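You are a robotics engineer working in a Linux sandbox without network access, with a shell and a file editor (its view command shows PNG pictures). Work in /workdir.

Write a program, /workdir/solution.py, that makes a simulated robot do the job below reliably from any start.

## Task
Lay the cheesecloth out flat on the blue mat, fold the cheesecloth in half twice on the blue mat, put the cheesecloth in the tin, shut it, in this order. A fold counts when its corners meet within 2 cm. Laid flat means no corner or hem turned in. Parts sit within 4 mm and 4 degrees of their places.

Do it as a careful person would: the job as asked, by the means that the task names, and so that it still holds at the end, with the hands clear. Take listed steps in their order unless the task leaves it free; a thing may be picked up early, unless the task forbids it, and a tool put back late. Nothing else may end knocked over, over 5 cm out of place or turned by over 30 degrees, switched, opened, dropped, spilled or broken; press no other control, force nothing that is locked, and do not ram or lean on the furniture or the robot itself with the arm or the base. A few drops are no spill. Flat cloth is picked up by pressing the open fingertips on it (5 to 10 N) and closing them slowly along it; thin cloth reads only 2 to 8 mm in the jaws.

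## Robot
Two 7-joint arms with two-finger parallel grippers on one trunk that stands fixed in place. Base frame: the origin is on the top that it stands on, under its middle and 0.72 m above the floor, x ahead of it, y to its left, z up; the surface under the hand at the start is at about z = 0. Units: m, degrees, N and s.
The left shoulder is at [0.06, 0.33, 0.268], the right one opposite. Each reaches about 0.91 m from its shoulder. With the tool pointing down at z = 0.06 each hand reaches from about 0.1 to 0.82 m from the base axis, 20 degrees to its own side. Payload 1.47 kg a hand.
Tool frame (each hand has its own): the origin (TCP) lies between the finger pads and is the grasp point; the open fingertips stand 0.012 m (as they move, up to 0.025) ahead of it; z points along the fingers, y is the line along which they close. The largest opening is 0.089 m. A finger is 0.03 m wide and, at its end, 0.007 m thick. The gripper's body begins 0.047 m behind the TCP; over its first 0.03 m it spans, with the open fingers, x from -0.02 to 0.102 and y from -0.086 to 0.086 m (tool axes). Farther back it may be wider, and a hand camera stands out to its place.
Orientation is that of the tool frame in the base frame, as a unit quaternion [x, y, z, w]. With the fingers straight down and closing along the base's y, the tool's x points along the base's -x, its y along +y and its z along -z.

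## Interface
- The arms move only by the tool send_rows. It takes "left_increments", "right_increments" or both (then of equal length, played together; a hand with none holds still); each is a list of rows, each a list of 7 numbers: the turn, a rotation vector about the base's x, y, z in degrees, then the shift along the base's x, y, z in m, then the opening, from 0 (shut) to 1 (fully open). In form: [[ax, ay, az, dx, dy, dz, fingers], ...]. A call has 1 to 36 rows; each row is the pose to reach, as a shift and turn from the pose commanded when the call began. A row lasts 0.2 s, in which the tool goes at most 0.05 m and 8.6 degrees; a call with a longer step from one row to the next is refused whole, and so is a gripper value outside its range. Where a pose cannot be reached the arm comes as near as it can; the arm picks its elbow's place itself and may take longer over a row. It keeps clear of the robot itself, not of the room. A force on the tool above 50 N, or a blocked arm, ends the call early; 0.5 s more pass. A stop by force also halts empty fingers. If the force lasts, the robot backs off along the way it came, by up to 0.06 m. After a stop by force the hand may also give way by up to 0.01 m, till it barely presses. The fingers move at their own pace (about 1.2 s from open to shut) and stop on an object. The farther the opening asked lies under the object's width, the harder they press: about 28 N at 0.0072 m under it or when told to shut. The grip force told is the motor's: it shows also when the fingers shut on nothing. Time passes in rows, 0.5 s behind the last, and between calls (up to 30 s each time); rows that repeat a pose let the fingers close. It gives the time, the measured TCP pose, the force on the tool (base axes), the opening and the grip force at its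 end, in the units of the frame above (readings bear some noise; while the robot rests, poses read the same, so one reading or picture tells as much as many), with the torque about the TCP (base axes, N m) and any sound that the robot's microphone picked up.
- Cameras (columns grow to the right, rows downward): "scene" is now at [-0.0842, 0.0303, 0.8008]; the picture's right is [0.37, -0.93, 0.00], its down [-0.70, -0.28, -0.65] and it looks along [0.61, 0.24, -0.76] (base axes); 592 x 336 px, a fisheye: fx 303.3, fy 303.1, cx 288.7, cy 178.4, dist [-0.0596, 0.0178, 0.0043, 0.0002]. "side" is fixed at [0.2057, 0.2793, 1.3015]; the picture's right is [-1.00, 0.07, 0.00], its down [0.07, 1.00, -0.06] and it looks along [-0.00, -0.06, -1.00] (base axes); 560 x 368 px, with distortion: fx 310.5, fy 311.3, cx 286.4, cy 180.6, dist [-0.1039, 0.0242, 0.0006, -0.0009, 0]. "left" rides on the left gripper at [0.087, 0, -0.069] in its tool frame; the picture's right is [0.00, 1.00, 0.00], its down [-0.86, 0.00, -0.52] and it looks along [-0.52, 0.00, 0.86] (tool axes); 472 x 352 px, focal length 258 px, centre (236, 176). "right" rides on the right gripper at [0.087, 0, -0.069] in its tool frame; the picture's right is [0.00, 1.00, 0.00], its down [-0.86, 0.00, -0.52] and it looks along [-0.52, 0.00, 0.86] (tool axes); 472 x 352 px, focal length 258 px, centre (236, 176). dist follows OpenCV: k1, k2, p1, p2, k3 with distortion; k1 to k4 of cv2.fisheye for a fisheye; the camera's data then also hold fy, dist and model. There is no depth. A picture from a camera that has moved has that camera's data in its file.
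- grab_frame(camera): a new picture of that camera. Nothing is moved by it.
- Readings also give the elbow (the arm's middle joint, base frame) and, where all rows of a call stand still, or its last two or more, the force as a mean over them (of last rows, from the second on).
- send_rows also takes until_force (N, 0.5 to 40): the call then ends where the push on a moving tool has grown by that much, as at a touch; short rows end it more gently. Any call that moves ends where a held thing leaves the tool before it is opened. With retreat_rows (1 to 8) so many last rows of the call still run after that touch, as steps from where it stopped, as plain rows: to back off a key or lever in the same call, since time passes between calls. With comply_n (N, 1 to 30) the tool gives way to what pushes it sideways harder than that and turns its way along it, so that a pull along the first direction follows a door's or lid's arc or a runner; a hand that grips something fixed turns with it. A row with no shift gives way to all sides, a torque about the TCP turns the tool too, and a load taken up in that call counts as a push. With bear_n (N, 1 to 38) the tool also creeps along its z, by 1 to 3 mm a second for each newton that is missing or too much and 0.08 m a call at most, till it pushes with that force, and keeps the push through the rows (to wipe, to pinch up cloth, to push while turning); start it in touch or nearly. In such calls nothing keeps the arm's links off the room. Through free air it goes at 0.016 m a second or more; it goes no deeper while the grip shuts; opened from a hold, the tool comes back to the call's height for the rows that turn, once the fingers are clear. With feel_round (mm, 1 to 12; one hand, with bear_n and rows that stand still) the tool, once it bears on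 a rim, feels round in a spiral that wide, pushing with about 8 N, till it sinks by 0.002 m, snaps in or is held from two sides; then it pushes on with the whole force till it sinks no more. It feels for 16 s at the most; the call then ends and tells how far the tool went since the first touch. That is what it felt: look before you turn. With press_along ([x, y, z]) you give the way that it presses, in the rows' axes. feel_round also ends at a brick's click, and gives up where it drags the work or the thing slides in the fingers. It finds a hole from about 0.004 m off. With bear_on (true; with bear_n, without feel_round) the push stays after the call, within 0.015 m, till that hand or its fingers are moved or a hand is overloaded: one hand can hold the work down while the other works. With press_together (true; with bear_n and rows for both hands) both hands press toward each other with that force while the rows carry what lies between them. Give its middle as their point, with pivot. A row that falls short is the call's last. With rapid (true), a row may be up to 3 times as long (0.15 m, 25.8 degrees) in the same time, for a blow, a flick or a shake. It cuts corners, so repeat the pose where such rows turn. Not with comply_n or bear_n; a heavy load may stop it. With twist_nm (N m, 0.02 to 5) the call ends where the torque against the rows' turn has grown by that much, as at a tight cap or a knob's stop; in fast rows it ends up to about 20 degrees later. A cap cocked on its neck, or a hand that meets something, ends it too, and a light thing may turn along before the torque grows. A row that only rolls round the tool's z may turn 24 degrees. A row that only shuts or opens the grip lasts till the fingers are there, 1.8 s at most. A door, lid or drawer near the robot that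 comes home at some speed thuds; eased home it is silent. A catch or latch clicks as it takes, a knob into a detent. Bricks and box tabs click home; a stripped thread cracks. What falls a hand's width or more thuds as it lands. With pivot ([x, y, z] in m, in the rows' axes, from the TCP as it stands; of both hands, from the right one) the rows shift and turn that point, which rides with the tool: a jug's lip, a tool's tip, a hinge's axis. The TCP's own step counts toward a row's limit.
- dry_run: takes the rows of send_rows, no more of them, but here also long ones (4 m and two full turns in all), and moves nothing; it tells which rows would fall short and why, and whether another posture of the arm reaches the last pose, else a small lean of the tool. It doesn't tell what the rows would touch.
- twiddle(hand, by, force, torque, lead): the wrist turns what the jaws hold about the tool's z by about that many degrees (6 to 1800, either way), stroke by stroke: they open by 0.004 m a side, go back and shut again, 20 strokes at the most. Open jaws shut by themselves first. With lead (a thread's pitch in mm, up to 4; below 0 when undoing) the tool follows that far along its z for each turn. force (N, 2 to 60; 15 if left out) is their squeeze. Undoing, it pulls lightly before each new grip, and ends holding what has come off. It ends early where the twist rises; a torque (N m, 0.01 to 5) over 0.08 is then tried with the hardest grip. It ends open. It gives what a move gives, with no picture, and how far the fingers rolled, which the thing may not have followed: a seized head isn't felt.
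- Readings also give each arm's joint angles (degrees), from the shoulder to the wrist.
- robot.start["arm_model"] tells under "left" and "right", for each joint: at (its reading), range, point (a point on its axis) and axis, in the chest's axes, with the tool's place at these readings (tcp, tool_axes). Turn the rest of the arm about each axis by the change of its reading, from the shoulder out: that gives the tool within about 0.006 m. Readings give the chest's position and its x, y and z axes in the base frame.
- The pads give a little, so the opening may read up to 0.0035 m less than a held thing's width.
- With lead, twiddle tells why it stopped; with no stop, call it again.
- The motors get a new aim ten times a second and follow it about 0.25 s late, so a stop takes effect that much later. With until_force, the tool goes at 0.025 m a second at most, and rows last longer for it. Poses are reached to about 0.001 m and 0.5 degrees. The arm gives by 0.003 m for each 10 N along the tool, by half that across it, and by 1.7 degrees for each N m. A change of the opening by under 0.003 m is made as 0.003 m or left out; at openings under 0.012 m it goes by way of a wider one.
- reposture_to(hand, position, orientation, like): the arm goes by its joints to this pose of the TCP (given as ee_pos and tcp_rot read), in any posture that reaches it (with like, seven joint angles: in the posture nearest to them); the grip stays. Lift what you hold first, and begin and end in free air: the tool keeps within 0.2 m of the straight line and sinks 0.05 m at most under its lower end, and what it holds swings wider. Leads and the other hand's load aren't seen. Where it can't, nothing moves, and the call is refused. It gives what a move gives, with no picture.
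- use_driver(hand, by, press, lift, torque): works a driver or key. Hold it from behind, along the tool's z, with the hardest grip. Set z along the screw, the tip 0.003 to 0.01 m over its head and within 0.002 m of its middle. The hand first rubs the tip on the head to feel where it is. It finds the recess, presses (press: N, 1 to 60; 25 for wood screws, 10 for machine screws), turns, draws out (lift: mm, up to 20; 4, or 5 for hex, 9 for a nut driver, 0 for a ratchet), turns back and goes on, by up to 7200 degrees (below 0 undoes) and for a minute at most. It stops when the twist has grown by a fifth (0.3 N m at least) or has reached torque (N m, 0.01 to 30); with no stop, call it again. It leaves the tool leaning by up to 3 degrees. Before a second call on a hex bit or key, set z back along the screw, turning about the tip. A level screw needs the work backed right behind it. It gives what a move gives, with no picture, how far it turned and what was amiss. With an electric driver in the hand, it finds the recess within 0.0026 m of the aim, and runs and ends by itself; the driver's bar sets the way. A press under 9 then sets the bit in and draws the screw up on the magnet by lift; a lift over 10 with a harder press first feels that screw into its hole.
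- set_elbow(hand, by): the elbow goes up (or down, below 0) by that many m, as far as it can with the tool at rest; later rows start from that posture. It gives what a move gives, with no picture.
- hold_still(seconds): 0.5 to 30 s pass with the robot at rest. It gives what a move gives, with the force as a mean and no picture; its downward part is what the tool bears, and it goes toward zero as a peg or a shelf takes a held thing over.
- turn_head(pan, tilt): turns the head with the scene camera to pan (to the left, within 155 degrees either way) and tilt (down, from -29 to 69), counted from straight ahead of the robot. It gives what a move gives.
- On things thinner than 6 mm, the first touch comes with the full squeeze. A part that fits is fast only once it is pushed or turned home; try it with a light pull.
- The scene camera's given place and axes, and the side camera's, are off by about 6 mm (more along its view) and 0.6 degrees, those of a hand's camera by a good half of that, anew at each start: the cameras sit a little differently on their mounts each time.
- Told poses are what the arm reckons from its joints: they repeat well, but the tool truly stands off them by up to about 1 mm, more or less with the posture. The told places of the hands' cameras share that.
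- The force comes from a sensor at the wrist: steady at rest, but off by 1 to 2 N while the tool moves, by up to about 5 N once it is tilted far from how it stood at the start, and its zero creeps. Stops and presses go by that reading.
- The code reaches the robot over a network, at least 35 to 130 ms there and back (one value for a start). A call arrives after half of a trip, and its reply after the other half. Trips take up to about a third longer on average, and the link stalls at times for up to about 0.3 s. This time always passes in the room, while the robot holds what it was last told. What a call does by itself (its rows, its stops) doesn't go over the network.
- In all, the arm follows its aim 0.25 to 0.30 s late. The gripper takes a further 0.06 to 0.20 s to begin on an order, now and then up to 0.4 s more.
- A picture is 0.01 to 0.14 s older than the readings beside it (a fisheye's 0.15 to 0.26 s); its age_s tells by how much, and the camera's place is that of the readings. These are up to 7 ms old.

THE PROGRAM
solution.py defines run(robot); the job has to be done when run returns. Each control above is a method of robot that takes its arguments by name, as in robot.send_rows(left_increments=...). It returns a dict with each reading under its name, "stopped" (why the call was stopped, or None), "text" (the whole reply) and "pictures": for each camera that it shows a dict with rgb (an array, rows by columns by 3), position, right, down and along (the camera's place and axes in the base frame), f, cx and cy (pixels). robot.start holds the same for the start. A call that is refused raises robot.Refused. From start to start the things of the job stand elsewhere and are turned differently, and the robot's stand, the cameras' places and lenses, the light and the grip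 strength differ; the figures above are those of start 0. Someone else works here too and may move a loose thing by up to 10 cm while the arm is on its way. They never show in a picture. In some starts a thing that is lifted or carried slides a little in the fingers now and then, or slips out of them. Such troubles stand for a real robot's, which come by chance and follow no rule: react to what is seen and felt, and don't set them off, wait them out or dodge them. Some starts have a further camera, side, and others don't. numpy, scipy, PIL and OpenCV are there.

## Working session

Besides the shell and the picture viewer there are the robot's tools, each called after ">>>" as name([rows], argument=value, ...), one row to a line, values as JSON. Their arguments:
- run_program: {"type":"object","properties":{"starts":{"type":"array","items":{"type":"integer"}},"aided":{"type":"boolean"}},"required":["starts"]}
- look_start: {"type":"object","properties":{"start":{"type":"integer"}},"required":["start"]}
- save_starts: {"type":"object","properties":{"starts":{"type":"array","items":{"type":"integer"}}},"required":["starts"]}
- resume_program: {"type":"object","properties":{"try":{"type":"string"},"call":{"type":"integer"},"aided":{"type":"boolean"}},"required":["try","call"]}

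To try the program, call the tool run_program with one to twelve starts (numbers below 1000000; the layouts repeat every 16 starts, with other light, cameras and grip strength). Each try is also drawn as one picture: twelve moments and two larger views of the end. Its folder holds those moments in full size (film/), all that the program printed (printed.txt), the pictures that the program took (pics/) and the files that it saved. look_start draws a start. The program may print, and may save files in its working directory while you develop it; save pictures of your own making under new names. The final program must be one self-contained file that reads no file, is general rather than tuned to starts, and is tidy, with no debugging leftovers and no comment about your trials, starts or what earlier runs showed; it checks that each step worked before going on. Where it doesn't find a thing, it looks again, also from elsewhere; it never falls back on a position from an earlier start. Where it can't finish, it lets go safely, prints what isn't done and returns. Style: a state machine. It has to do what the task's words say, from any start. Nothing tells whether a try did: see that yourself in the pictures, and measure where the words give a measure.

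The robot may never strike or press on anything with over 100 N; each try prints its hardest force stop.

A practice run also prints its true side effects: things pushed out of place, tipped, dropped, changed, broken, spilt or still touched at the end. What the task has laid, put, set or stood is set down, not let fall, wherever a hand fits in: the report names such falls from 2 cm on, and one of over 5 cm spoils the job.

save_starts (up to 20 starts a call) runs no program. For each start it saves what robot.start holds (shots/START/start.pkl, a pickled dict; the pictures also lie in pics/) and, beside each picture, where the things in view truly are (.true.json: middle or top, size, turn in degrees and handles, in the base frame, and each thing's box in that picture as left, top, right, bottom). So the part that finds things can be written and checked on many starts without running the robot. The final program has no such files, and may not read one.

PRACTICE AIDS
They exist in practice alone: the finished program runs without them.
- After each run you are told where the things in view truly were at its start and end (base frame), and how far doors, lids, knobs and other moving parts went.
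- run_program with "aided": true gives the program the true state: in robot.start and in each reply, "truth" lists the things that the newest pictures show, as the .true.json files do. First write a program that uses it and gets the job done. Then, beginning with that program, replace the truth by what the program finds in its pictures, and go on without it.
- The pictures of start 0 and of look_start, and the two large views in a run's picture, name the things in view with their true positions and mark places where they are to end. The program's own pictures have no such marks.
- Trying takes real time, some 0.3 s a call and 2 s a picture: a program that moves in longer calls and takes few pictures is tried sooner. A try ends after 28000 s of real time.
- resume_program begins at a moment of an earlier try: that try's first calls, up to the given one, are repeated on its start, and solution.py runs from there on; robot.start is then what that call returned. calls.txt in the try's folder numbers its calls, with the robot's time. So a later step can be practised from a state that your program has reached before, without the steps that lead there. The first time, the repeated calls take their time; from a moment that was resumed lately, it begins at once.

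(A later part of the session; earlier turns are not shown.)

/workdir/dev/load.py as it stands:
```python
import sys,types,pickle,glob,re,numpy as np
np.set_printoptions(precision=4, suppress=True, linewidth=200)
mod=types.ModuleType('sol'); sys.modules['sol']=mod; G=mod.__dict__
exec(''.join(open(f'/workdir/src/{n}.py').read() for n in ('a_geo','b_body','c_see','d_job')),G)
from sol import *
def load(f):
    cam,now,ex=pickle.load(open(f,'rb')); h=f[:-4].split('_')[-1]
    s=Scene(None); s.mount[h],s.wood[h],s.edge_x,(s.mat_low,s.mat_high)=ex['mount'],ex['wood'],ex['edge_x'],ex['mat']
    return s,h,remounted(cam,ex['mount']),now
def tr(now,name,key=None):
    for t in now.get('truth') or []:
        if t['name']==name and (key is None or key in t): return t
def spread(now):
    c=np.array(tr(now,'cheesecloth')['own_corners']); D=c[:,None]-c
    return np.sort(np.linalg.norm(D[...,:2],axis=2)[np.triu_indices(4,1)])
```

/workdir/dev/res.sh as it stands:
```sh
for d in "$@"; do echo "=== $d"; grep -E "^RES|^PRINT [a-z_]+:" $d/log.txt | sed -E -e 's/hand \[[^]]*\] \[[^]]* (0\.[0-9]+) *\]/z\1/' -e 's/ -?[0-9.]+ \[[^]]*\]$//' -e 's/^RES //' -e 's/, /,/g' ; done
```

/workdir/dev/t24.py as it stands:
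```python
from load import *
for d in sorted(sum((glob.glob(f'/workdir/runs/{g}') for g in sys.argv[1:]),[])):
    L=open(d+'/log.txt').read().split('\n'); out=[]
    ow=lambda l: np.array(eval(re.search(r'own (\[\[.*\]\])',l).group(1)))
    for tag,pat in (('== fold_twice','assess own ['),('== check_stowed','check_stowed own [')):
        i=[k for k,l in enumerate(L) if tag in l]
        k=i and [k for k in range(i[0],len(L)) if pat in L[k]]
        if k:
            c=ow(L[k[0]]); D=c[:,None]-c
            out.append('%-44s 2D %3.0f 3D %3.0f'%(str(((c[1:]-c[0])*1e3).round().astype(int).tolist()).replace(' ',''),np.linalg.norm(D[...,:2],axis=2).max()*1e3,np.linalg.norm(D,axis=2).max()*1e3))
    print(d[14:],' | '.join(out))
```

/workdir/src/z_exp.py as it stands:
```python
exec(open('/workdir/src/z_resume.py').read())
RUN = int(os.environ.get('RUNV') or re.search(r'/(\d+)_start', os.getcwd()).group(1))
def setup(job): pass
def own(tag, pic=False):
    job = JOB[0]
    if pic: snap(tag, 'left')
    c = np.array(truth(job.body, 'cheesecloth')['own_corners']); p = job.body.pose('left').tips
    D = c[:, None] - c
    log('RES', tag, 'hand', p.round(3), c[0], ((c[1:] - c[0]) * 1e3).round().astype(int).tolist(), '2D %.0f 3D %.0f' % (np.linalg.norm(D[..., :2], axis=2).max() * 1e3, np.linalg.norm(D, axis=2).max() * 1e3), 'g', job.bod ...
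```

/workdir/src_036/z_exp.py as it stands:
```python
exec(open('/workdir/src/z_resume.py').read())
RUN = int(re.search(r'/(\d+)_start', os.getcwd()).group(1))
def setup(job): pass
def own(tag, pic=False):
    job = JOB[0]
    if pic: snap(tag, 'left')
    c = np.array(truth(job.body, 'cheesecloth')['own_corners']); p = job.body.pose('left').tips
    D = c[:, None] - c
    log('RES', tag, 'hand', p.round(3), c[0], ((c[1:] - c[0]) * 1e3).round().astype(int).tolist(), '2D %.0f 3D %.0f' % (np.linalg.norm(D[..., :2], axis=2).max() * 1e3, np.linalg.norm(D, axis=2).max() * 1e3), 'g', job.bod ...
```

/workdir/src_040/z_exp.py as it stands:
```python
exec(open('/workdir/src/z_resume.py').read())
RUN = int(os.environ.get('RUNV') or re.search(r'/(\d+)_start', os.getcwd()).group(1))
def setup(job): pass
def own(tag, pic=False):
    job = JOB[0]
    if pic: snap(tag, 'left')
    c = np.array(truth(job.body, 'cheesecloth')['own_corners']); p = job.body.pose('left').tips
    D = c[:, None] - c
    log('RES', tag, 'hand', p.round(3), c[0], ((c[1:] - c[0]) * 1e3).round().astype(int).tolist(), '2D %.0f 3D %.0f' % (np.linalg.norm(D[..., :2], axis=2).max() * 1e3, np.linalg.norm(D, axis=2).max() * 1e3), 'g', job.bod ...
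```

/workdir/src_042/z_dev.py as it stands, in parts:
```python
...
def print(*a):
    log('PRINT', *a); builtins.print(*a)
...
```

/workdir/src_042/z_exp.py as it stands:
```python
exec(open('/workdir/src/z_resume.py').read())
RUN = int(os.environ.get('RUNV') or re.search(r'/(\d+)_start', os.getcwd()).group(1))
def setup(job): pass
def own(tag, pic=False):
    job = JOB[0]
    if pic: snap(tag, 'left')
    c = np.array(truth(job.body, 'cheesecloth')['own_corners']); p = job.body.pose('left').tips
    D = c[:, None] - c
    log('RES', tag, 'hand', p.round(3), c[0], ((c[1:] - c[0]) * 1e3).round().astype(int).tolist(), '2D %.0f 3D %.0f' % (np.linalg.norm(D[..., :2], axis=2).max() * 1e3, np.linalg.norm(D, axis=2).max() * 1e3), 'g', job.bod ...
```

```bash
cd /workdir; sh dev/res.sh runs/043_* | grep -v "^carry" | cut -c1-190
```

```text
=== runs/043_start208
edge False 0.052 12 0.014 0.02
freed z0.004 [[8,-3,1],[9,-297,6],[6,-298,0]] 2D 298 3D 298 g 0.0488 0.0488
strip z0.004 [[8,-3,1],[9,-297,6],[6,-298,0]] 2D 298 3D 298 g 0.0888 0.0888
rub lr z0.004 [[8,-3,1],[-2,-249,9],[-5,-248,1]] 2D 249 3D 249 g 0.0041 0.0041
folded z0.004 [[8,-4,0],[21,9,12],[12,-4,16]] 2D 23 3D 26 g 0.04 0.0396
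PRINT assess: the cloth does not lie as it should
PRINT lay: the hands do not hold the ends of one hem
=== runs/043_start209
edge True 0.04 12 0.014 0.02
freed z0.005 [[8,-4,1],[10,-299,9],[8,-299,-1]] 2D 299 3D 299 g 0.0489 0.0491
strip z0.005 [[8,-4,1],[10,-299,9],[8,-299,-1]] 2D 299 3D 299 g 0.0888 0.0888
rub lr z0.005 [[8,-4,1],[-1,-265,15],[0,-263,-1]] 2D 265 3D 265 g 0.0069 0.006
folded z0.004 [[8,-4,0],[9,24,0],[13,10,15]] 2D 28 3D 28 g 0.0396 0.0405
PRINT assess: the cloth does not lie as it should
PRINT assess: the cloth does not lie as it should
=== runs/043_start210
edge False 0.052 0 0.017 0.012
freed z0.004 [[5,-4,2],[5,-299,1],[-3,-299,0]] 2D 299 3D 299 g 0.0488 0.0488
strip z0.004 [[5,-4,2],[5,-299,1],[-3,-299,0]] 2D 299 3D 299 g 0.0888 0.0888
rub lr z0.004 [[5,-4,2],[3,-250,9],[-9,-249,2]] 2D 250 3D 250 g 0.004 0.0044
folded z0.004 [[4,-1,2],[8,8,15],[1,-4,16]] 2D 14 3D 19 g 0.04 0.04
rub l z0.004 [[1,-3,1],[-1,6,14],[4,9,39]] 2D 12 3D 40 g 0.004 0.0888
freed z0.004 [[-8,-12,1],[11,11,2],[12,3,21]] 2D 30 3D 32 g 0.0484 0.0888
PRINT stow: a layer was missed
rub l z0.004 [[2,-1,3],[3,1,7],[4,14,45]] 2D 15 3D 47 g 0.0044 0.0888
freed z0.005 [[-8,-11,2],[1,-8,17],[-7,-13,49]] 2D 15 3D 51 g 0.024 0.0888
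rub l z0.005 [[-9,-12,0],[16,22,0],[18,11,10]] 2D 42 3D 42 g 0.0555 0.0888
stowed z0.005 [[-9,-14,2],[16,20,0],[17,8,15]] 2D 42 3D 42 g 0.0528 0.0888
=== runs/043_start211
edge True 0.052 12 0.014 0.02
freed z0.004 [[7,-2,1],[9,-298,6],[5,-298,0]] 2D 298 3D 298 g 0.0488 0.0488
strip z0.004 [[7,-2,1],[9,-298,6],[5,-298,0]] 2D 298 3D 298 g 0.0887 0.0887
rub lr z0.004 [[7,-3,2],[-5,-251,14],[-10,-248,0]] 2D 251 3D 251 g 0.0053 0.0092
freed z0.004 [[6,-2,2],[-4,-283,8],[-8,-285,0]] 2D 285 3D 285 g 0.0493 0.0493
PRINT fold_twice: the edge has rolled up
strip z0.004 [[6,-2,2],[-4,-283,8],[-8,-285,0]] 2D 285 3D 285 g 0.0887 0.0887
rub lr z0.004 [[7,-3,1],[-10,-239,12],[-16,-238,-1]] 2D 239 3D 240 g 0.006 0.0075
folded z0.004 [[4,-3,0],[21,30,2],[10,7,32]] 2D 37 3D 39 g 0.0395 0.04
PRINT assess: the cloth does not lie as it should
rub r z0.006 [[-227,49,-2],[-280,304,4],[16,295,-1]] 2D 413 3D 413 g 0.0887 0.068
rub r z0.006 [[-180,51,-2],[-278,298,4],[20,296,-1]] 2D 408 3D 408 g 0.0887 0.0135
rub r z0.006 [[-227,53,0],[-279,304,5],[17,295,-1]] 2D 413 3D 413 g 0.0887 0.0855
rub r z0.006 [[-224,62,0],[-273,311,4],[22,294,-1]] 2D 414 3D 414 g 0.0887 0.0665
rub r z0.006 [[-185,57,7],[-275,299,3],[24,294,-1]] 2D 406 3D 406 g 0.0887 0.0125
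rub r z0.006 [[-223,61,2],[-274,305,5],[23,294,-1]] 2D 410 3D 410 g 0.0887 0.0855
rub r z0.005 [[-223,58,1],[-271,308,5],[24,293,0]] 2D 410 3D 410 g 0.0887 0.0675
rub r z0.006 [[-193,84,-1],[-271,309,4],[25,293,-1]] 2D 411 3D 411 g 0.0887 0.0125
rub r z0.003 [[-224,64,8],[-255,321,10],[29,292,2]] 2D 410 3D 410 g 0.0887 0.0848
PRINT assess: the cloth does not lie as it should
=== runs/043_start212
edge False 0.04 12 0.014 0.02
rub l z0.006 [[295,14,-1],[287,-278,-2],[-9,-268,-2]] 2D 415 3D 415 g 0.0683 0.0888
rub l z0.007 [[294,40,-2],[294,-256,-3],[-3,-246,-3]] 2D 412 3D 412 g 0.0127 0.0888
rub l z0.007 [[295,-29,-2],[266,-317,-3],[-29,-287,-3]] 2D 414 3D 414 g 0.0856 0.0888
freed z0.004 [[5,-4,1],[5,-298,1],[0,-298,0]] 2D 298 3D 298 g 0.0489 0.0489
strip z0.004 [[5,-4,1],[5,-298,1],[0,-298,0]] 2D 298 3D 298 g 0.0888 0.0888
rub lr z0.004 [[5,-4,1],[-1,-258,2],[-10,-260,0]] 2D 260 3D 260 g 0.0043 0.0041
folded z0.004 [[5,-4,1],[14,0,15],[-2,-27,19]] 2D 31 3D 33 g 0.04 0.0397
PRINT assess: the cloth does not lie as it should
PRINT take_trailing_corner: the cloth has not opened out
freed z0.005 [[-8,-1,-1],[-5,-296,-1],[-4,-288,14]] 2D 296 3D 296 g 0.0489 0.0489
strip z0.005 [[-8,-1,-1],[-5,-296,-1],[-4,-288,14]] 2D 296 3D 296 g 0.0888 0.0888
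rub lr z0.005 [[-7,-1,-1],[-17,-255,-1],[-17,-258,21]] 2D 259 3D 259 g 0.0041 0.0041
folded z0.004 [[-8,-2,0],[-5,-11,20],[0,-3,11]] 2D 12 3D 23 g 0.0405 0.04
rub l z0.011 [[-4,2,-6],[11,-14,19],[5,-2,9]] 2D 22 3D 33 g 0.0049 0.0888
freed z0.023 [[-5,-2,-16],[2,-17,27],[6,-1,9]] 2D 17 3D 46 g 0.0235 0.0888
rub l z0.005 [[-20,-19,-1],[1,-11,21],[7,-1,2]] 2D 32 3D 33 g 0.0559 0.0888
stowed z0.005 [[-20,-20,0],[2,-17,24],[7,-3,6]] 2D 32 3D 33 g 0.0524 0.0888
=== runs/043_start213
edge True 0.052 0 0.017 0.012
freed z0.004 [[3,-3,17],[3,-294,8],[1,-299,0]] 2D 299 3D 299 g 0.0488 0.0488
strip z0.004 [[3,-3,17],[3,-294,8],[1,-299,0]] 2D 299 3D 299 g 0.0888 0.0888
rub lr z0.004 [[2,-2,17],[2,-247,11],[-5,-246,2]] 2D 247 3D 247 g 0.0044 0.0036
folded z0.004 [[5,0,1],[6,26,5],[8,8,15]] 2D 27 3D 27 g 0.0396 0.0404
rub l z0.004 [[8,-9,13],[5,13,10],[11,-15,37]] 2D 29 3D 41 g 0.0068 0.0888
freed z0.004 [[2,2,7],[7,22,0],[8,14,23]] 2D 23 3D 28 g 0.0488 0.0888
PRINT stow: a layer was missed
rub l z0.004 [[9,-8,17],[2,12,6],[15,12,23]] 2D 21 3D 30 g 0.0088 0.0888
freed z0.004 [[2,3,7],[-8,26,6],[9,24,10]] 2D 27 3D 28 g 0.0492 0.0888
PRINT stow: a layer was missed
rub l z0.004 [[1,-11,15],[-7,10,7],[3,14,26]] 2D 25 3D 30 g 0.0076 0.0888
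freed z0.004 [[-1,1,6],[-14,23,7],[1,26,5]] 2D 27 3D 28 g 0.0488 0.0888
PRINT stow: a layer was missed
rub l z0.004 [[-2,-10,19],[-13,6,17],[-2,9,37]] 2D 19 3D 38 g 0.0068 0.0888
freed z0.004 [[-1,1,6],[-15,21,5],[-1,27,13]] 2D 27 3D 30 g 0.0488 0.0888
PRINT stow: a layer was missed
rub l z0.004 [[6,-15,19],[0,4,10],[7,-2,41]] 2D 20 3D 42 g 0.0068 0.0888
freed z0.004 [[-2,0,9],[-13,18,4],[-5,26,19]] 2D 26 3D 33 g 0.0484 0.0888
PRINT stow: a layer was missed
rub l z0.009 [[2,-2,10],[-9,14,7],[-7,21,23]] 2D 25 3D 32 g 0.0072 0.0888
freed z0.004 [[-5,-6,13],[-15,8,0],[-13,21,11]] 2D 28 3D 28 g 0.0488 0.0888
PRINT stow: a layer was missed
PRINT assess: the cloth does not lie as it should
freed z0.006 [[-5,-4,-2],[-8,295,-2],[0,291,10]] 2D 299 3D 299 g 0.0488 0.0488
strip z0.006 [[-5,-4,-2],[-8,295,-2],[0,291,10]] 2D 299 3D 299 g 0.0888 0.0888
rub lr z0.015 [[-6,1,-10],[-8,245,-11],[0,241,1]] 2D 245 3D 245 g 0.0048 0.01
freed z0.005 [[-2,2,-1],[-3,276,-1],[5,272,11]] 2D 276 3D 276 g 0.0492 0.0492
PRINT fold_twice: the edge has rolled up
=== runs/043_start214
edge False 0.052 12 0.014 0.02
freed z0.004 [[5,0,1],[6,-295,1],[-1,-298,0]] 2D 298 3D 298 g 0.0488 0.0488
strip z0.004 [[5,0,1],[6,-295,1],[-1,-298,0]] 2D 298 3D 298 g 0.0888 0.0888
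rub lr z0.004 [[5,-1,1],[-7,-246,6],[-24,-249,5]] 2D 250 3D 250 g 0.0044 0.0041
folded z0.004 [[3,0,2],[10,14,14],[-10,7,16]] 2D 21 3D 22 g 0.0403 0.04
PRINT assess: the cloth does not lie as it should
rub r z0.004 [[-286,-48,0],[-281,242,0],[1,213,17]] 2D 388 3D 388 g 0.0888 0.0681
rub r z0.004 [[-279,-89,0],[-284,203,0],[-2,174,17]] 2D 382 3D 382 g 0.0888 0.0129
rub r z0.004 [[-281,-33,0],[-271,257,0],[9,217,17]] 2D 383 3D 383 g 0.0888 0.0844
rub r z0.004 [[-282,-32,0],[-270,257,0],[10,216,17]] 2D 383 3D 383 g 0.0888 0.0681
rub r z0.004 [[-276,-73,0],[-266,217,0],[14,174,17]] 2D 381 3D 381 g 0.0888 0.0137
rub r z0.004 [[-283,-38,0],[-271,250,0],[7,209,17]] 2D 381 3D 381 g 0.0888 0.0851
rub r z0.004 [[-282,-33,0],[-270,255,0],[8,214,17]] 2D 381 3D 381 g 0.0888 0.0677
rub r z0.004 [[-281,-76,0],[-274,214,0],[6,172,17]] 2D 379 3D 380 g 0.0888 0.0141
rub r z0.004 [[-281,-41,0],[-272,250,0],[7,209,17]] 2D 381 3D 382 g 0.0888 0.0851
rub r z0.004 [[-281,-38,0],[-272,253,0],[7,212,17]] 2D 381 3D 382 g 0.0888 0.0673
rub r z0.004 [[-278,-81,0],[-273,210,0],[7,169,17]] 2D 379 3D 379 g 0.0888 0.0129
rub r z0.004 [[-281,-44,0],[-275,246,0],[5,206,17]] 2D 380 3D 380 g 0.0888 0.0855
PRINT assess: the cloth does not lie as it should
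=== runs/043_start215
edge True 0.04 12 0.014 0.02
freed z0.004 [[8,-4,0],[10,-298,2],[5,-298,0]] 2D 298 3D 298 g 0.0487 0.0487
strip z0.004 [[8,-4,0],[10,-298,2],[5,-298,0]] 2D 298 3D 298 g 0.0888 0.0888
rub lr z0.004 [[8,-3,0],[5,-262,6],[-8,-264,1]] 2D 264 3D 264 g 0.0103 0.0048
freed z0.004 [[8,-4,0],[5,-282,10],[-9,-283,4]] 2D 283 3D 283 g 0.0492 0.0487
PRINT fold_twice: the edge has rolled up
strip z0.004 [[8,-4,0],[5,-282,10],[-9,-283,4]] 2D 283 3D 283 g 0.0888 0.0888
rub lr z0.004 [[8,-3,0],[1,-249,15],[-14,-251,7]] 2D 251 3D 251 g 0.0041 0.0048
folded z0.004 [[7,-2,0],[17,11,6],[7,0,15]] 2D 20 3D 21 g 0.0401 0.0403
PRINT assess: the cloth does not lie as it should
PRINT take_trailing_corner: the cloth has not opened out
PRINT take_heap: stopped in row 1 (right hand): the held thing left the tool; the commanded pose is now the measured one
rub r z0.004 [[284,-9,12],[286,272,0],[0,264,8]] 2D 395 3D 395 g 0.0888 0.0672
rub r z0.003 [[275,-61,12],[287,227,1],[0,218,9]] 2D 392 3D 392 g 0.0888 0.012
rub r z0.004 [[285,-22,12],[291,263,0],[4,254,8]] 2D 394 3D 394 g 0.0888 0.0847
rub r z0.004 [[285,-17,12],[291,268,0],[4,259,8]] 2D 396 3D 396 g 0.0888 0.0677
rub r z0.003 [[275,-66,12],[290,222,1],[3,213,9]] 2D 390 3D 390 g 0.0888 0.0127
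rub r z0.004 [[285,-17,12],[293,267,0],[6,259,8]] 2D 396 3D 396 g 0.0888 0.0847
rub r z0.004 [[284,-13,12],[290,270,0],[4,263,8]] 2D 396 3D 396 g 0.0888 0.0677
rub r z0.004 [[273,-62,11],[291,226,0],[4,218,8]] 2D 388 3D 388 g 0.0888 0.0115
rub r z0.004 [[283,-28,12],[295,258,0],[8,250,8]] 2D 392 3D 392 g 0.0888 0.0857
PRINT mend: the right hand fell short of [0.16 0.18 0.07]
=== runs/043_start216
edge False 0.052 0 0.017 0.012
freed z0.004 [[2,1,6],[6,-296,5],[1,-297,0]] 2D 298 3D 298 g 0.0488 0.0488
strip z0.004 [[2,1,6],[6,-296,5],[1,-297,0]] 2D 298 3D 298 g 0.0889 0.0889
rub lr z0.004 [[3,0,6],[2,-248,10],[-5,-247,6]] 2D 248 3D 248 g 0.0047 0.0047
folded z0.004 [[3,0,2],[7,18,9],[3,3,17]] 2D 19 3D 21 g 0.0398 0.0406
rub l z0.004 [[4,-2,10],[-7,11,12],[2,11,40]] 2D 17 3D 42 g 0.0047 0.0889
freed z0.004 [[3,-7,2],[5,13,0],[10,7,18]] 2D 20 3D 22 g 0.0491 0.0889
PRINT stow: a layer was missed
rub l z0.006 [[1,-1,2],[-6,6,-1],[8,5,41]] 2D 14 3D 44 g 0.0047 0.0889
freed z0.017 [[1,0,1],[-8,6,-3],[3,0,38]] 2D 13 3D 43 g 0.0242 0.0889
rub l z0.005 [[4,-1,0],[8,24,0],[12,13,10]] 2D 25 3D 25 g 0.0554 0.0889
stowed z0.005 [[4,-2,0],[8,23,0],[12,11,12]] 2D 25 3D 25 g 0.053 0.0889
=== runs/043_start217
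edge True 0.052 12 0.014 0.02
freed z0.011 [[5,17,-5],[7,-275,-5],[1,-275,-7]] 2D 292 3D 292 g 0.0486 0.0486
strip z0.011 [[5,17,-5],[7,-275,-5],[1,-275,-7]] 2D 292 3D 292 g 0.089 0.089
rub lr z0.011 [[6,16,-5],[-4,-225,0],[-18,-227,0]] 2D 244 3D 244 g 0.0048 0.0045
folded z0.004 [[0,23,0],[5,33,10],[-4,19,20]] 2D 33 3D 35 g 0.0397 0.0403
rub l z0.004 [[-1,12,2],[1,22,14],[-17,-4,35]] 2D 32 3D 40 g 0.007 0.089
freed z0.004 [[-1,5,0],[7,18,4],[-5,0,33]] 2D 22 3D 36 g 0.0493 0.089
PRINT stow: a layer was missed
rub l z0.006 [[3,-3,9],[7,5,0],[-13,-6,47]] 2D 23 3D 52 g 0.0064 0.089
freed z0.007 [[-2,12,10],[2,21,1],[-11,11,55]] 2D 21 3D 57 g 0.0237 0.089
rub l z0.005 [[-8,29,-1],[9,55,0],[4,44,17]] 2D 56 3D 56 g 0.0557 0.089
stowed z0.005 [[-8,30,0],[14,51,0],[-2,47,71]] 2D 53 3D 85 g 0.0538 0.089
=== runs/043_start219
edge True 0.052 0 0.017 0.012
PRINT take_trailing_corner: the corner was missed
PRINT take_heap: the heap was missed
PRINT take_heap: the heap was missed
freed z0.005 [[3,-298,-1],[9,-295,8],[6,-5,-1]] 2D 298 3D 298 g 0.0488 0.0488
strip z0.005 [[3,-298,-1],[9,-295,8],[6,-5,-1]] 2D 298 3D 298 g 0.0888 0.0888
rub lr z0.005 [[-2,-247,2],[8,-248,11],[6,-6,-1]] 2D 248 3D 248 g 0.0048 0.0039
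folded z0.004 [[7,2,16],[16,16,6],[8,-4,0]] 2D 23 3D 23 g 0.0396 0.04
rub l z0.01 [[7,12,31],[11,23,8],[8,0,1]] 2D 25 3D 34 g 0.0064 0.0888
freed z0.012 [[10,9,18],[5,26,-2],[6,-1,-2]] 2D 27 3D 27 g 0.0483 0.0888
PRINT stow: a layer was missed
=== runs/043_start220
edge False 0.052 12 0.014 0.02
PRINT take_trailing_corner: no two opposite corners were found
```

```bash
cd /workdir; for v in 011 018 020 029; do echo "#### $v"; sed -n '/def stow/,/def check_stowed/p' src_$v/d_job.py | head -24; done; cat src/x10.py src/x12.py | head -90
```

```text
#### 011
#### 018
    def stow(self):
        """Takes the packet by its open left edge, so that no layer can shift, and lays it down in the tin."""
        body, fingers, scene, box = self.body, self.fingers, self.scene, self.cloth.box()
        tin = self.tin = scene.find_tin(self.tin)
        out, drop = unit(wrap(box.yaw, 90) + 90), CLOTH_SIDE / 2 - PACKET_TAKE
        fingers.scoop('left', self.cloth.rim(box.middle, out), -out, PACKET_TAKE, 6)
        here = body.pose('left')

        def over_tin(offset, z):
            ahead = unit(tin.yaw + 90)
            return {'left': body.eased('left', [*(tin.middle + ahead * offset), z], here.yaw + wrap(heading(ahead) - heading(out)), spare=0.4)}

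        fingers.carry({'left': body.eased('left', [*(here.tips[:2] - out * 0.05), drop + 0.09], here.yaw)}, speed=0.1)
        fingers.carry(over_tin(-0.07, drop + 0.09), speed=0.12, wait=3)
        scene.camera('left')
        fingers.carry(over_tin(-0.072, drop + 0.012), over_tin(-0.04, drop - 0.018), over_tin(0.02, 0.06),
                      over_tin(drop - 0.075, 0.016), speed=0.08, wait=1)
        fingers.let_go(['left'], 0.3, unit(tin.yaw + 90))
        return self.check_stowed

    def check_stowed(self):
#### 020
    def stow(self):
        """Takes the packet by its four loose corners, so that none can shift, and lays it down along the tin's diagonal."""
        body, fingers, scene, box = self.body, self.fingers, self.scene, self.cloth.box()
        tin = self.tin = scene.find_tin(self.tin)
        out, drop = unit(wrap(box.yaw, 90) + 45), CLOTH_SIDE / math.sqrt(2) + 0.005 - PACKET_TAKE
        tip = fingers.scoop('left', self.cloth.rim(box.corner_toward(out), out), -out, PACKET_TAKE, 6, -225)
        here, diagonal = body.pose('left'), unit(tin.yaw + 45)

        def raised(back, z):
            return {'left': body.eased('left', [*(here.tips[:2] - out * back), z], here.yaw)}

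        def over_tin(offset, z):
            return {'left': body.eased('left', [*(tin.middle + diagonal * offset), z], here.yaw + wrap(heading(diagonal) - heading(out)), spare=0.4)}

        fingers.carry(raised(0.005, 0.025), raised(0.04, 0.07), speed=0.1)
        if fingers.left_lying('left', tip, -out):
            print('LEFT LYING')
        fingers.carry(raised(0.1, drop + 0.08), speed=0.1)
        fingers.carry(over_tin(-0.1, drop + 0.08), speed=0.12, wait=3)
        scene.camera('left')
        fingers.carry(over_tin(-0.1, drop + 0.025), over_tin(-0.06, drop - 0.025), over_tin(0.025, 0.075), over_tin(0.06, 0.04),
                      over_tin(0.078, 0.014), speed=0.08, wait=1)
        fingers.turn_down('left', diagonal)
        body.withdraw(['left'])
#### 029
    def stow(self):
        """Takes the packet by its four loose corners, so that none can shift, and lays it down along the tin's diagonal."""
        body, fingers, scene, box = self.body, self.fingers, self.scene, self.cloth.box()
        tin = self.tin = scene.find_tin(self.tin)
        out, drop = unit(wrap(box.yaw, 90) - 45), CLOTH_SIDE / math.sqrt(2) + 0.005 - PACKET_TAKE
        spot = Spot(self.cloth.rim(box.corner_toward(out), out), -out, -135, heading(-out))
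        here, diagonal = fingers.scoop({'left': spot}, PACKET_TAKE, {'left': -6 * out})['left'], unit(tin.yaw - 45)

        def raised(back, z):
            return {'left': body.eased('left', [*(here.tips[:2] - out * back), z], here.yaw)}

        def over_tin(offset, z):
            return {'left': body.eased('left', [*(tin.middle + diagonal * offset), z], here.yaw + wrap(heading(diagonal) - heading(out)), spare=0.4)}

        fingers.carry(raised(0.005, 0.025), raised(0.04, 0.07), speed=0.1)
        if fingers.left_lying(spot):
            print('LEFT LYING')
        fingers.carry(raised(0.1, drop + 0.08), speed=0.1)
        fingers.carry(over_tin(-0.1, drop + 0.08), speed=0.12, wait=3)
        scene.camera('left')
        fingers.carry(over_tin(-0.1, drop + 0.025), over_tin(-0.06, drop - 0.025), over_tin(0.025, 0.075), over_tin(0.06, 0.04),
                      over_tin(0.072, 0.014), speed=0.08, wait=1)
        fingers.unscoop(['left'], diagonal, 0.3)
        body.withdraw(['left'])
exec(open('/workdir/src/z_exp.py').read())
def _run(robot):
    job = self = resumed(robot, '030'); job.stage = FOLDED_TWICE; STATE[0] = 'x'
    job.cloth = job.scene.cloth('left', job.scene.camera('left'))
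    body, fingers, scene, cloth, box = self.body, self.fingers, self.scene, self.cloth, self.cloth.box()
    tin = Box(np.array(truth(body, 'tin', 'centre')['centre'][:2]), 0, TIN_SIDE, TIN_SIDE)
    own('start')
    yaw = wrap(box.yaw, 90); V = RUN % 3
    def put(here, out, diagonal, drop, end):
        def raised(back, z): return {'left': body.eased('left', [*(here.tips[:2] - out * back), z], here.yaw)}
        def over_tin(offset, z): return {'left': body.eased('left', [*(tin.middle + diagonal * offset), z], here.yaw + wrap(heading(diagonal) - heading(out)), spare=0.4)}
        fingers.carry(raised(0.005, 0.025), raised(0.04, 0.06), speed=0.1); own('peek', True)
        fingers.carry(raised(0.1, drop + 0.08), speed=0.1)
        first = end - drop - 0.003
        fingers.carry(over_tin(first, drop + 0.08), speed=0.12, wait=3); own('hang', True)
        fingers.carry(over_tin(first, drop + 0.025), over_tin(first + 0.04, drop - 0.025), over_tin(end - 0.047, 0.075), over_tin(end - 0.012, 0.04), over_tin(end, 0.014), speed=0.08, wait=1)
        own('land', True)
        fingers.unscoop(['left'], diagonal, 0.35); own('freed')
        body.withdraw(['left']); own('end')
        scene.look('left', tin.middle, 0.28, [-180]); own('look', True)
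    if V == 1:
        out = unit(yaw - 135); log('RES fold corner')
        down = fingers.scoop({'left': Spot(cloth.rim(box.corner_toward(out), out), -out, -225, 0)}, 2); own('scooped')
        put(down['left'], out, unit(-135), 0.175, 0.066)
    elif V == 2:
        log('RES long press, far edge')
        out, left = unit(yaw), unit(yaw + 90)
        tip = cloth.by_corner(cloth.rim(box.middle, left), left, out, 0.015) - 0.008 * left
        pose = Pose.tips_at([*tip, 0.014], -180)
        body.hover({'left': pose}, 0.0); body.move({'left': pose})
        body.call('send_rows', left_increments=[[0] * 7] * 8, bear_n=10, bear_on=True); own('pressed')
        body.call('hold_still', seconds=30); own('pressed30')
        body.move({'left': pose.moved(0.04 * UP)}); own('up')
        body.call('hold_still', seconds=30); own('rest30')
        spot = cloth.by_corner(cloth.rim(box.middle, out), out, left, 0.035)
        down = fingers.scoop({'left': Spot(spot, -out, -270, 0)}, 3); own('scooped', True)
        put(down['left'], out, unit(20), 0.15, 0.05)
    else:
        log('RES stepwise')
        out = unit(yaw + 45); edge = cloth.rim(box.corner_toward(out), out); w = 0.046
        pose = Pose.tips_at([*(edge - out * (TAKE - w / 2)), 0.010], -225 + yaw, -out * 4)
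        body.hover({'left': pose}, w / JAW); body.move({'left': pose}, speed=0.1)
        for w2 in (0.038, 0.03, 0.022, 0.014, 0.0):
            fingers.rub({'left': -out * (w - w2) / 2}, w / JAW, w2 / JAW, 14); w = w2; own('w%d' % (w * 1e3), True)
            c = np.array(truth(body, 'cheesecloth')['own_corners']); face = body.pose('left').tips[:2] @ out + body.gap('left') / 2
            log('RES     beyond face', ((c[:, :2] @ out - face) * 1e3).round(), 'z', c[:, 2])
        put(body.pose('left'), out, unit(45), 0.175, 0.06)
exec(open('/workdir/src/z_exp.py').read())
N = start_no()
STRIP_TAKE, STRIP_SKEW = ((0.04, 0), (0.03, 0), (0.04, 20))[N % 3]
PACKET_TAKE = (0.045, 0.055, 0.035, 0.05)[(N // 3) % 4]
DONE = []
def setup(job):
    job.MOST_SETBACKS = 5
    log('RES', STRIP_TAKE, STRIP_SKEW, PACKET_TAKE)
    rec = job.recover
    def recover():
        return None if job.stage == HEAP and DONE else rec()
    job.recover = recover
    job.fetch_back = lambda: None
def late(): return STATE[0] in ('fold_twice', 'stow')
hook(Job, 'fold_twice', before=lambda s: (DONE.append(1), own('strip')), after=lambda s, r: own('folded'))
hook(Fingers, 'rub', after=lambda s, r, ways, a, b, *_: late() and b == 0 and own('rub ' + ''.join(h[0] for h in ways)))
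hook(Fingers, 'check_layers', after=lambda s, r, *a: own('peek'))
hook(Fingers, 'unscoop', before=lambda s, *a: own('land'), after=lambda s, r, *a: own('freed'))
hook(Fingers, 'press', before=lambda s, *a: own('swept'), after=lambda s, r, *a: own('press'))
hook(Job, 'flatten', after=lambda s, r, *a: own('pressed', True))
hook(Scene, 'follow_tin', after=lambda s, r, *a: log('     follow', r))
hook(Cloth, 'crease', after=lambda s, r: log(f'     crease {r:.3f} blunt {s.bluntness():.3f}'))
_scoop = Fingers.scoop
def scoop(self, spots, layers, take, leans=None):
    r = _scoop(self, spots, layers, take, leans)
    if layers == 4 and take < 0.04:
        ways = {'left': spots['left'].way}; tilt = lambda o: math.degrees(math.atan2(0.0011 * layers, max(o * JAW, 0.008) + 0.005))
        self.rub(ways, 0.0, 0.45, 14, tilt); self.rub(ways, 0.45, 0.0, 14, tilt)
        r = {'left': self.body.pose('left')}
    return r
Fingers.scoop = scoop
```

```bash
cd /workdir; python dev/t24.py '0[12]*' '03*' '04[01]*' 2>&1 | grep -v ' $' | cut -c1-150
```

```text
014_start2 [[9,-5,0],[-1,-53,14],[5,-131,15]]           2D 131 3D 132
014_start3 [[3,-3,5],[-25,-83,9],[37,-129,0]]           2D 134 3D 134
014_start4 [[6,-2,3],[-7,-47,7],[15,-149,0]]            2D 150 3D 150
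014_start6 [[1,-3,1],[-21,-73,6],[-16,-150,2]]          2D 151 3D 151
015_start2 [[1,2,1],[5,1,2],[7,-9,8]]                   2D  13 3D  14
015_start3 [[5,120,0],[3,116,2],[3,113,10]]             2D 120 3D 120
015_start4 [[11,-16,1],[12,-11,2],[10,-15,5]]           2D  19 3D  19
015_start7 [[-9,71,1],[-12,76,1],[-18,70,3]]            2D  77 3D  77
018_start102 [[1,-12,16],[-3,0,-1],[3,-4,-1]]             2D  13 3D  21 | [[-4,-9,4],[28,-166,48],[0,-7,0]]            2D 168 3D 175
018_start104 [[5,-4,1],[-5,2,3],[-5,-16,7]]               2D  18 3D  18 | [[10,15,0],[16,15,1],[10,-7,6]]              2D  23 3D  23
018_start105 [[4,-1,9],[-8,-291,3],[0,-297,0]]            2D 297 3D 297 | [[-18,54,0],[-7,55,0],[-1,44,1]]             2D  57 3D  57
018_start106 [[2,-2,1],[-8,25,0],[-3,4,15]]               2D  29 3D  29 | [[-35,-26,0],[76,-26,2],[94,-1,3]]           2D 131 3D 131
018_start108 [[11,-3,0],[8,-1,12],[-64,-116,5]]           2D 136 3D 136
018_start109 [[3,-2,1],[3,4,2],[5,-12,7]]                 2D  16 3D  17 | [[15,5,0],[14,10,1],[19,-13,1]]              2D  24 3D  24
018_start110 [[7,-3,1],[1,6,7],[-62,-73,25]]              2D 101 3D 103 | [[13,3,0],[14,5,1],[-51,-75,4]]              2D 103 3D 103
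018_start111 [[5,-2,1],[-3,24,0],[0,10,12]]               2D  27 3D  27
018_start112 [[8,-2,0],[-5,14,12],[-61,-99,16]]           2D 126 3D 126
018_start113 [[7,-4,0],[3,-1,9],[-70,-113,5]]             2D 134 3D 134 | [[19,-9,0],[15,-7,8],[-67,-118,6]]           2D 139 3D 139
019_start113 [[24,-14,0],[21,-19,3],[23,-35,6]]           2D  42 3D  42
020_start114 [[2,-1,1],[-4,0,3],[-97,-127,13]]            2D 160 3D 161 | [[4,-3,2],[-1,6,15],[-98,-152,-2]]           2D 185 3D 186
020_start116 [[1,-1,1],[-10,13,0],[-22,-19,12]]           2D  34 3D  36 | [[-7,-30,-1],[0,-8,-20],[-1,-14,-7]]         2D  31 3D  31
020_start118 [[3,-2,1],[-9,5,3],[-37,-13,19]]             2D  41 3D  45
020_start125 [[1,-1,1],[-6,3,7],[-18,-24,23]]             2D  30 3D  38 | [[-1,2,0],[-7,10,4],[-6,-4,22]]              2D  14 3D  23
020_start126 [[3,-2,1],[-6,4,2],[-21,-20,14]]             2D  30 3D  33 | [[12,3,-4],[6,16,9],[-7,-9,7]]               2D  28 3D  28
021_start114 [[119,28,0],[118,40,2],[11,90,5]]            2D 125 3D 125
021_start116 [[11,38,-1],[7,20,3],[-3,19,2]]              2D  40 3D  40
021_start118 [[15,28,-1],[10,15,7],[2,13,0]]              2D  32 3D  32
021_start119 [[13,24,0],[8,12,4],[6,13,1]]                2D  27 3D  27
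030_start142 [[4,-4,1],[2,0,6],[2,-23,8]]                 2D  23 3D  24 | [[3,-4,1],[2,-1,6],[4,-10,19]]               2D  11 3D  22
030_start143 [[8,-6,0],[13,-1,0],[9,-27,19]]              2D  28 3D  34
030_start144 [[7,-3,0],[10,-7,15],[7,-16,17]]             2D  17 3D  24 | [[8,1,-7],[15,-3,13],[13,-10,13]]            2D  16 3D  23
030_start146 [[12,-3,3],[14,-9,18],[5,-28,17]]            2D  28 3D  33 | [[5,-7,10],[3,-4,29],[2,-11,22]]             2D  11 3D  29
030_start148 [[4,-7,10],[11,-6,15],[6,-13,16]]            2D  14 3D  21 | [[1,-6,9],[6,-4,23],[7,-9,23]]               2D  11 3D  26
034_start150 [[8,-1,0],[5,2,8],[2,-4,13]]                 2D   8 3D  15 | [[9,2,3],[16,7,9],[15,-4,12]]                2D  17 3D  20
034_start151 [[1,-1,2],[-7,3,5],[-2,-12,20]]              2D  16 3D  23 | [[3,5,0],[-3,8,0],[1,6,15]]                  2D   9 3D  16
034_start152 [[7,-3,0],[7,0,10],[1,-6,13]]                2D   8 3D  15 | [[-20,27,0],[-11,37,10],[-13,31,14]]         2D  39 3D  40
034_start153 [[8,0,2],[3,0,4],[6,-20,23]]                 2D  21 3D  31 | [[-16,-19,0],[5,10,-2],[9,5,15]]             2D  36 3D  38
034_start154 [[8,0,0],[6,0,2],[-4,-2,17]]                 2D  12 3D  21 | [[9,-5,0],[22,10,0],[17,8,15]]               2D  24 3D  24
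034_start155 [[2,-1,1],[-9,-7,8],[-14,-12,20]]            2D  19 3D  27 | [[4,2,0],[-6,-3,11],[-7,-3,14]]              2D  12 3D  18
034_start157 [[3,-1,1],[-4,1,13],[-9,-10,20]]             2D  15 3D  24 | [[4,4,0],[2,7,11],[1,1,14]]                  2D   7 3D  15
034_start158 [[2,-3,1],[-1,1,3],[-71,-105,5]]             2D 127 3D 127 | [[-4,-13,1],[-3,6,9],[-75,-106,10]]          2D 133 3D 133
034_start159 [[3,-2,3],[-3,-2,4],[-116,-135,12]]          2D 178 3D 179 | [[-23,63,0],[-14,74,14],[-148,-45,16]]       2D 179 3D 179
034_start162 [[4,-2,1],[5,2,8],[2,-8,15]]                 2D  10 3D  17 | [[4,-2,0],[8,4,13],[9,-8,16]]                2D  12 3D  20
034_start163 [[5,-2,0],[3,1,10],[-5,-3,15]]               2D  10 3D  18 | [[-3,-12,1],[10,7,15],[9,0,16]]              2D  23 3D  27
035_start164 [[5,-2,1],[2,7,9],[1,0,15]]                  2D   9 3D  15 | [[-16,-27,2],[8,3,12],[1,-12,16]]            2D  38 3D  40
035_start165 [[5,-1,1],[5,-5,10],[-4,-7,13]]              2D  11 3D  16 | [[6,0,1],[7,1,12],[7,-4,17]]                 2D   8 3D  19
035_start166 [[-1,2,1],[7,-2,9],[-19,-35,19]]             2D  42 3D  45 | [[-2,3,1],[2,0,4],[-13,-24,20]]              2D  29 3D  35
035_start167 [[3,-2,1],[1,0,7],[-5,-6,18]]                2D   9 3D  20 | [[6,2,1],[8,4,2],[5,-4,20]]                  2D   9 3D  21
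035_start168 [[6,2,3],[9,-1,12],[5,-11,17]]               2D  13 3D  21 | [[6,0,3],[15,7,7],[23,-4,26]]                2D  23 3D  35
035_start169 [[7,1,2],[5,1,15],[-4,-15,18]]               2D  19 3D  25
035_start170 [[3,-1,3],[-2,2,11],[-1,-1,16]]              2D   6 3D  16 | [[3,3,1],[3,7,9],[4,3,13]]                   2D   8 3D  14
035_start173 [[13,-7,2],[7,3,10],[-18,-9,15]]             2D  31 3D  34
035_start174 [[4,-2,0],[2,2,1],[-9,-7,15]]                2D  14 3D  20 | [[2,4,0],[0,9,6],[1,3,14]]                   2D   9 3D  14
037_start176 [[0,21,0],[7,31,2],[6,21,5]]                 2D  32 3D  32
037_start178 [[-5,-7,3],[-11,18,12],[-13,-3,0]]           2D  26 3D  27
037_start179 [[8,-1,2],[9,8,3],[6,-2,20]]                 2D  12 3D  21
037_start180 [[6,1,1],[6,-4,16],[7,-11,19]]               2D  13 3D  23 | [[8,3,0],[14,5,14],[15,-3,19]]               2D  15 3D  24
037_start183 [[11,-3,1],[11,-1,13],[10,-16,12]]           2D  19 3D  22 | [[9,-2,0],[12,7,4],[14,-9,13]]               2D  17 3D  21
037_start184 [[7,-3,1],[7,0,6],[2,-10,14]]                2D  11 3D  17
037_start185 [[7,0,2],[7,5,4],[-2,8,19]]                  2D  12 3D  21 | [[4,2,1],[8,10,0],[3,8,23]]                  2D  13 3D  25
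037_start189 [[7,0,1],[7,2,2],[-23,-2,15]]                2D  30 3D  33
037_start190 [[3,-2,1],[9,1,1],[-8,6,19]]                 2D  18 3D  25
041_start183 [[9,15,-7],[9,29,1],[-6,19,-2]]              2D  30 3D  30
```

```bash
cd /workdir; sed -n '/def fold_twice/,/def stow/p' runs/015_start2/solution.py | head -50; sed -n '/def fold_twice/,/def stow/p' runs/014_start2/solution.py | head -40; for r in 031 032 033; do ls -d runs/${r}_*; sh dev/res.sh runs/${r}_* | cut -c1-150; done
```

```text
    def fold_twice(self):
        """Turns the strip's right end over onto its left end."""
        body, fingers, box, take = self.body, self.fingers, self.cloth.box(), self.take2
        along = unit(90 + wrap(box.yaw - 90, 180))
        source, target = self.cloth.rim(box.middle, -along), self.cloth.rim(box.middle, along)
        fingers.scoop('left', source, along, take, 2)
        self.stage, here = FOLDED_TWICE, body.pose('left')

        def short_of(distance, z, pitch):
            return {'left': body.eased('left', [*(target - along * (take + distance)), z], here.yaw, lean=-along * pitch, spare=0.4)}

        way = (target - here.tips[:2]) @ along - take
        fingers.carry(short_of(0.8 * way, 0.075, 0), short_of(0.5 * way, 0.10, 7), short_of(0.05, 0.07, 14), speed=0.1)
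        cloth = self.scene.cloth('left', self.scene.camera('left'))
        if cloth is not None and length(cloth.rim(target, along) - target) < 0.04:
            target = cloth.rim(target, along)
        fingers.carry(short_of(0.012, 0.04, 20), short_of(0.0, 0.016, 20), speed=0.08, wait=1)
        fingers.let_go(['left'], 0.4, along)
        self.cloth_at = target - along * CLOTH_SIDE / 4
        return self.assess

    # ---- the tin

    def stow(self):
def fold_twice(self):
    k = ORDER.index(start_no()); body = self.body
    for i in range(4):
        self.par = SETS[(k * 4 + i + (k // 2) * 3) % 8]
        box = self.cloth.box(); along = unit(90 + wrap(box.yaw - 90, 180))
        try:
            self.fingers.scoop('left', self.cloth.rim(box.middle + [0.02 if i % 2 else -0.005, 0], along), -along, self.par[0], 2)
            body.move({'left': self.fingers.down.moved(0.003 * UP)}, speed=0.1)
            self.fingers.rub({'left': along * self.fingers.width * 0.5}, 0.0, self.fingers.width / JAW, 4)
            body.withdraw(['left'])
        except Setback as e: log('TESTFAIL', e); self.free_hands()
    self.cloth = self.find_cloth()
    self.par = SETS[[0, 1, 2, 3, 4, 7][k]]; self.take2 = self.par[0]
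    _fold_twice(self)
    self.cloth = self.find_cloth()
    self.par = (0, 10, 0, 1)
    return self.stow
Job.fold_twice = fold_twice
ORDER = [6, 7, 2, 3, 4, 5]
def setup(job):
    job.MOST_SETBACKS = 2
    job.take4, job.side4 = [(0.03, 0), (0.04, 0), (0.03, 90), (0.035, 0), (0.04, 90), (0.025, 0)][ORDER.index(start_no())]
hook(Fingers, 'let_go', before=lambda s, hands, *a: STATE[0] in ('fold_twice', 'stow') and snap('land', 'left'))
hook(Job, 'carry_lid', before=lambda s, *a: snap('lidheld', 'left'), after=lambda s, r, *a: (log('     lid touch', s.body.pose('left').tips, s.lid_hold), snap('lidon', 'left')))
hook(Job, 'let_lid_go', before=lambda s, *a: log('     lid let go', s.body.pose('left').tips))
    def fold_twice(self):
        """Turns the strip's right end over onto its left end."""
        body, fingers, box, take = self.body, self.fingers, self.cloth.box(), self.take2
        along = unit(90 + wrap(box.yaw - 90, 180))
        source, target = self.cloth.rim(box.middle, -along), self.cloth.rim(box.middle, along)
        fingers.scoop('left', source, along, take, 2)
        self.stage, here = FOLDED_TWICE, body.pose('left')

        def short_of(distance, z, pitch):
            return {'left': body.eased('left', [*(target - along * (take + distance)), z], here.yaw, lean=-along * pitch, spare=0.4)}

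        way = (target - here.tips[:2]) @ along - take
        fingers.carry(short_of(0.8 * way, 0.075, 0), short_of(0.5 * way, 0.10, 7), short_of(0.05, 0.07, 14), speed=0.1)
        cloth = self.scene.cloth('left', self.scene.camera('left'))
        if cloth is not None and length(cloth.rim(target, along) - target) < 0.04:
            target = cloth.rim(target, along)
        fingers.carry(short_of(0.012, 0.04, 20), short_of(0.0, 0.016, 20), speed=0.08, wait=1)
        fingers.let_go(['left'], 0.4, along)
        self.cloth_at = target - along * CLOTH_SIDE / 4
        return self.assess

    # ---- the tin

    def stow(self):
runs/031_start148
=== runs/031_start148
start z0.004 [[4,-7,10],[11,-6,15],[6,-13,16]] 2D 14 3D 21 g 0.0884 0.0889
fold corner
scooped z0.004 [[5,-7,11],[11,-6,15],[8,-12,15]] 2D 14 3D 21 g 0.0033 0.0889
peek z0.004 [[4,-7,10],[10,-6,14],[8,-12,15]] 2D 14 3D 21 g 0.0033 0.0889
hang z0.088 [[12,18,9],[30,17,8],[47,17,15]] 2D 50 3D 52 g 0.0033 0.0889
land z0.005 [[-1,10,10],[27,-3,10],[34,-18,8]] 2D 45 3D 45 g 0.0033 0.0889
freed z0.005 [[-1,11,10],[27,-3,11],[34,-18,8]] 2D 45 3D 45 g 0.0317 0.0889
end z0.005 [[-1,10,10],[27,-4,11],[34,-18,8]] 2D 45 3D 45 g 0.0312 0.0889
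look z0.005 [[-1,10,10],[27,-4,11],[34,-18,8]] 2D 45 3D 45 g 0.0889 0.0889
runs/032_start148
=== runs/032_start148
start z0.004 [[4,-7,10],[11,-6,15],[6,-13,16]] 2D 14 3D 21 g 0.0884 0.0889
long press,far edge
pressed z0.003 [[8,-3,1],[11,-3,2],[6,-10,3]] 2D 12 3D 12 g 0.0 0.0889
pressed30 z0.003 [[8,-3,1],[11,-3,2],[6,-10,3]] 2D 12 3D 12 g 0.0 0.0889
up z0.004 [[7,-5,8],[12,-5,12],[7,-11,12]] 2D 13 3D 18 g 0.0 0.0889
rest30 z0.004 [[7,-5,8],[12,-5,12],[7,-11,12]] 2D 13 3D 18 g 0.0 0.0889
scooped z0.004 [[3,-3,9],[-1,3,14],[-5,-2,16]] 2D 8 3D 17 g 0.0117 0.0889
peek z0.004 [[-48,-2,43],[-52,-1,49],[-52,-10,66]] 2D 53 3D 85 g 0.0103 0.0889
hang z0.037 [[-111,28,192],[-111,29,197],[-115,10,215]] 2D 115 3D 244 g 0.0073 0.0889
land z0.005 [[-24,24,10],[-27,26,15],[-32,8,32]] 2D 37 3D 46 g 0.0073 0.0889
freed z0.005 [[-8,28,1],[-8,30,6],[-7,16,19]] 2D 31 3D 32 g 0.0308 0.0889
end z0.005 [[-8,28,1],[-8,29,4],[-7,16,17]] 2D 30 3D 30 g 0.0304 0.0889
look z0.005 [[-8,28,1],[-8,29,4],[-7,16,17]] 2D 30 3D 30 g 0.0889 0.0889
runs/033_start148
=== runs/033_start148
start z0.004 [[4,-7,10],[11,-6,15],[6,-13,16]] 2D 14 3D 21 g 0.0884 0.0889
stepwise
w38 z0.004 [[5,-6,11],[8,-8,16],[5,-12,17]] 2D 13 3D 21 g 0.0376 0.0889
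    beyond face [-1. -1. -0. -5.] z [0.004 0.015 0.02  0.021]
w30 z0.005 [[5,-6,11],[8,-8,19],[10,-10,19]] 2D 14 3D 24 g 0.0297 0.0889
    beyond face [-1. -1. -0. -0.] z [0.005 0.016 0.024 0.024]
w22 z0.006 [[5,-5,14],[4,-10,20],[8,-14,25]] 2D 16 3D 30 g 0.0211 0.0889
    beyond face [-1. -0. -4. -4.] z [0.006 0.02  0.026 0.031]
w14 z0.004 [[3,-7,19],[-1,-14,27],[0,-18,30]] 2D 18 3D 35 g 0.0132 0.0889
    beyond face [  1.  -1.  -9. -10.] z [0.004 0.023 0.031 0.034]
w0 z0.004 [[-3,-12,20],[-2,-13,28],[-2,-16,32]] 2D 16 3D 36 g 0.0044 0.0889
    beyond face [10. -0. -0. -2.] z [0.004 0.024 0.032 0.036]
peek z0.004 [[-49,-53,67],[-48,-54,76],[-48,-57,79]] 2D 75 3D 109 g 0.004 0.0889
hang z0.041 [[-109,-36,231],[-108,-37,239],[-107,-40,243]] 2D 115 3D 269 g 0.004 0.0889
land z0.005 [[-28,5,28],[-28,4,36],[-27,1,40]] 2D 28 3D 48 g 0.004 0.0889
freed z0.005 [[-7,24,8],[-2,21,21],[0,18,21]] 2D 25 3D 30 g 0.0317 0.0889
end z0.005 [[-7,24,7],[1,26,12],[0,18,19]] 2D 26 3D 29 g 0.0317 0.0889
look z0.005 [[-7,24,7],[1,26,12],[0,18,19]] 2D 26 3D 29 g 0.0889 0.0889
```

```bash
cd /workdir; for i in 1 2 3 4 5 6 7 8 9 11 15 16; do echo "#### x$i"; grep -E "log\('RES|^#|\"\"\"" src/x$i.py | cut -c1-160 | head -12; done; python - <<'EOF'
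import pickle
s=pickle.load(open('/workdir/shots/0/start.pkl','rb'))
print(s['arm_model']['left']['range'])
EOF
```

```text
#### x1
#### x2
#### x3
#### x4
#### x5
#### x6
    cloth = job.cloth = job.find_cloth(); box = cloth.box(); log('RES before', spread(body))
    snap('hang', 'left'); log('RES hang', take, tilt, body.gap('left'), spread(body))
    job.check_stowed(); log('RES tin', spread(job.body))
#### x7
#### x8
    log('RES', tag, 'hand', p[1:].round(3), 'free', c[0], c[1], 'diff', ((c[1] - c[0]) * 1e3).round(), 'held', ((c[3] - c[2]) * 1e3).round(), job.body.gap('left
    log('RES second')
#### x9
    log('RES', tag, 'hand', p.round(3), c[0], ((c[1:] - c[0]) * 1e3).round().astype(int).tolist(), job.body.gap('left'), job.body.gap('right'), job.body.now['le
    log('RES', take, tilt)
#### x11
    fast = N % 2; log('RES fold2 fast', fast); own('strip')
    body.move({'right': body.pose('right').moved(-0.02 * UP)}, speed=0.025, until_force=3); log('RES pin', body.pose('right').tips)
    take = (0.03, 0.04, 0.035)[N % 3]; pitch = 25; log('RES stow', take)
#### x15
    log('RES room', L.room_to(R))
#### x16
    V = 'WAX'[RUN % 3]; log('RES', V)
[[-175.0, 175.0], [-116.0, 118.0], [-175.0, 175.0], [-3.0, 181.0], [-175.0, 175.0], [-95.0, 178.0], [-175.0, 175.0]]
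```

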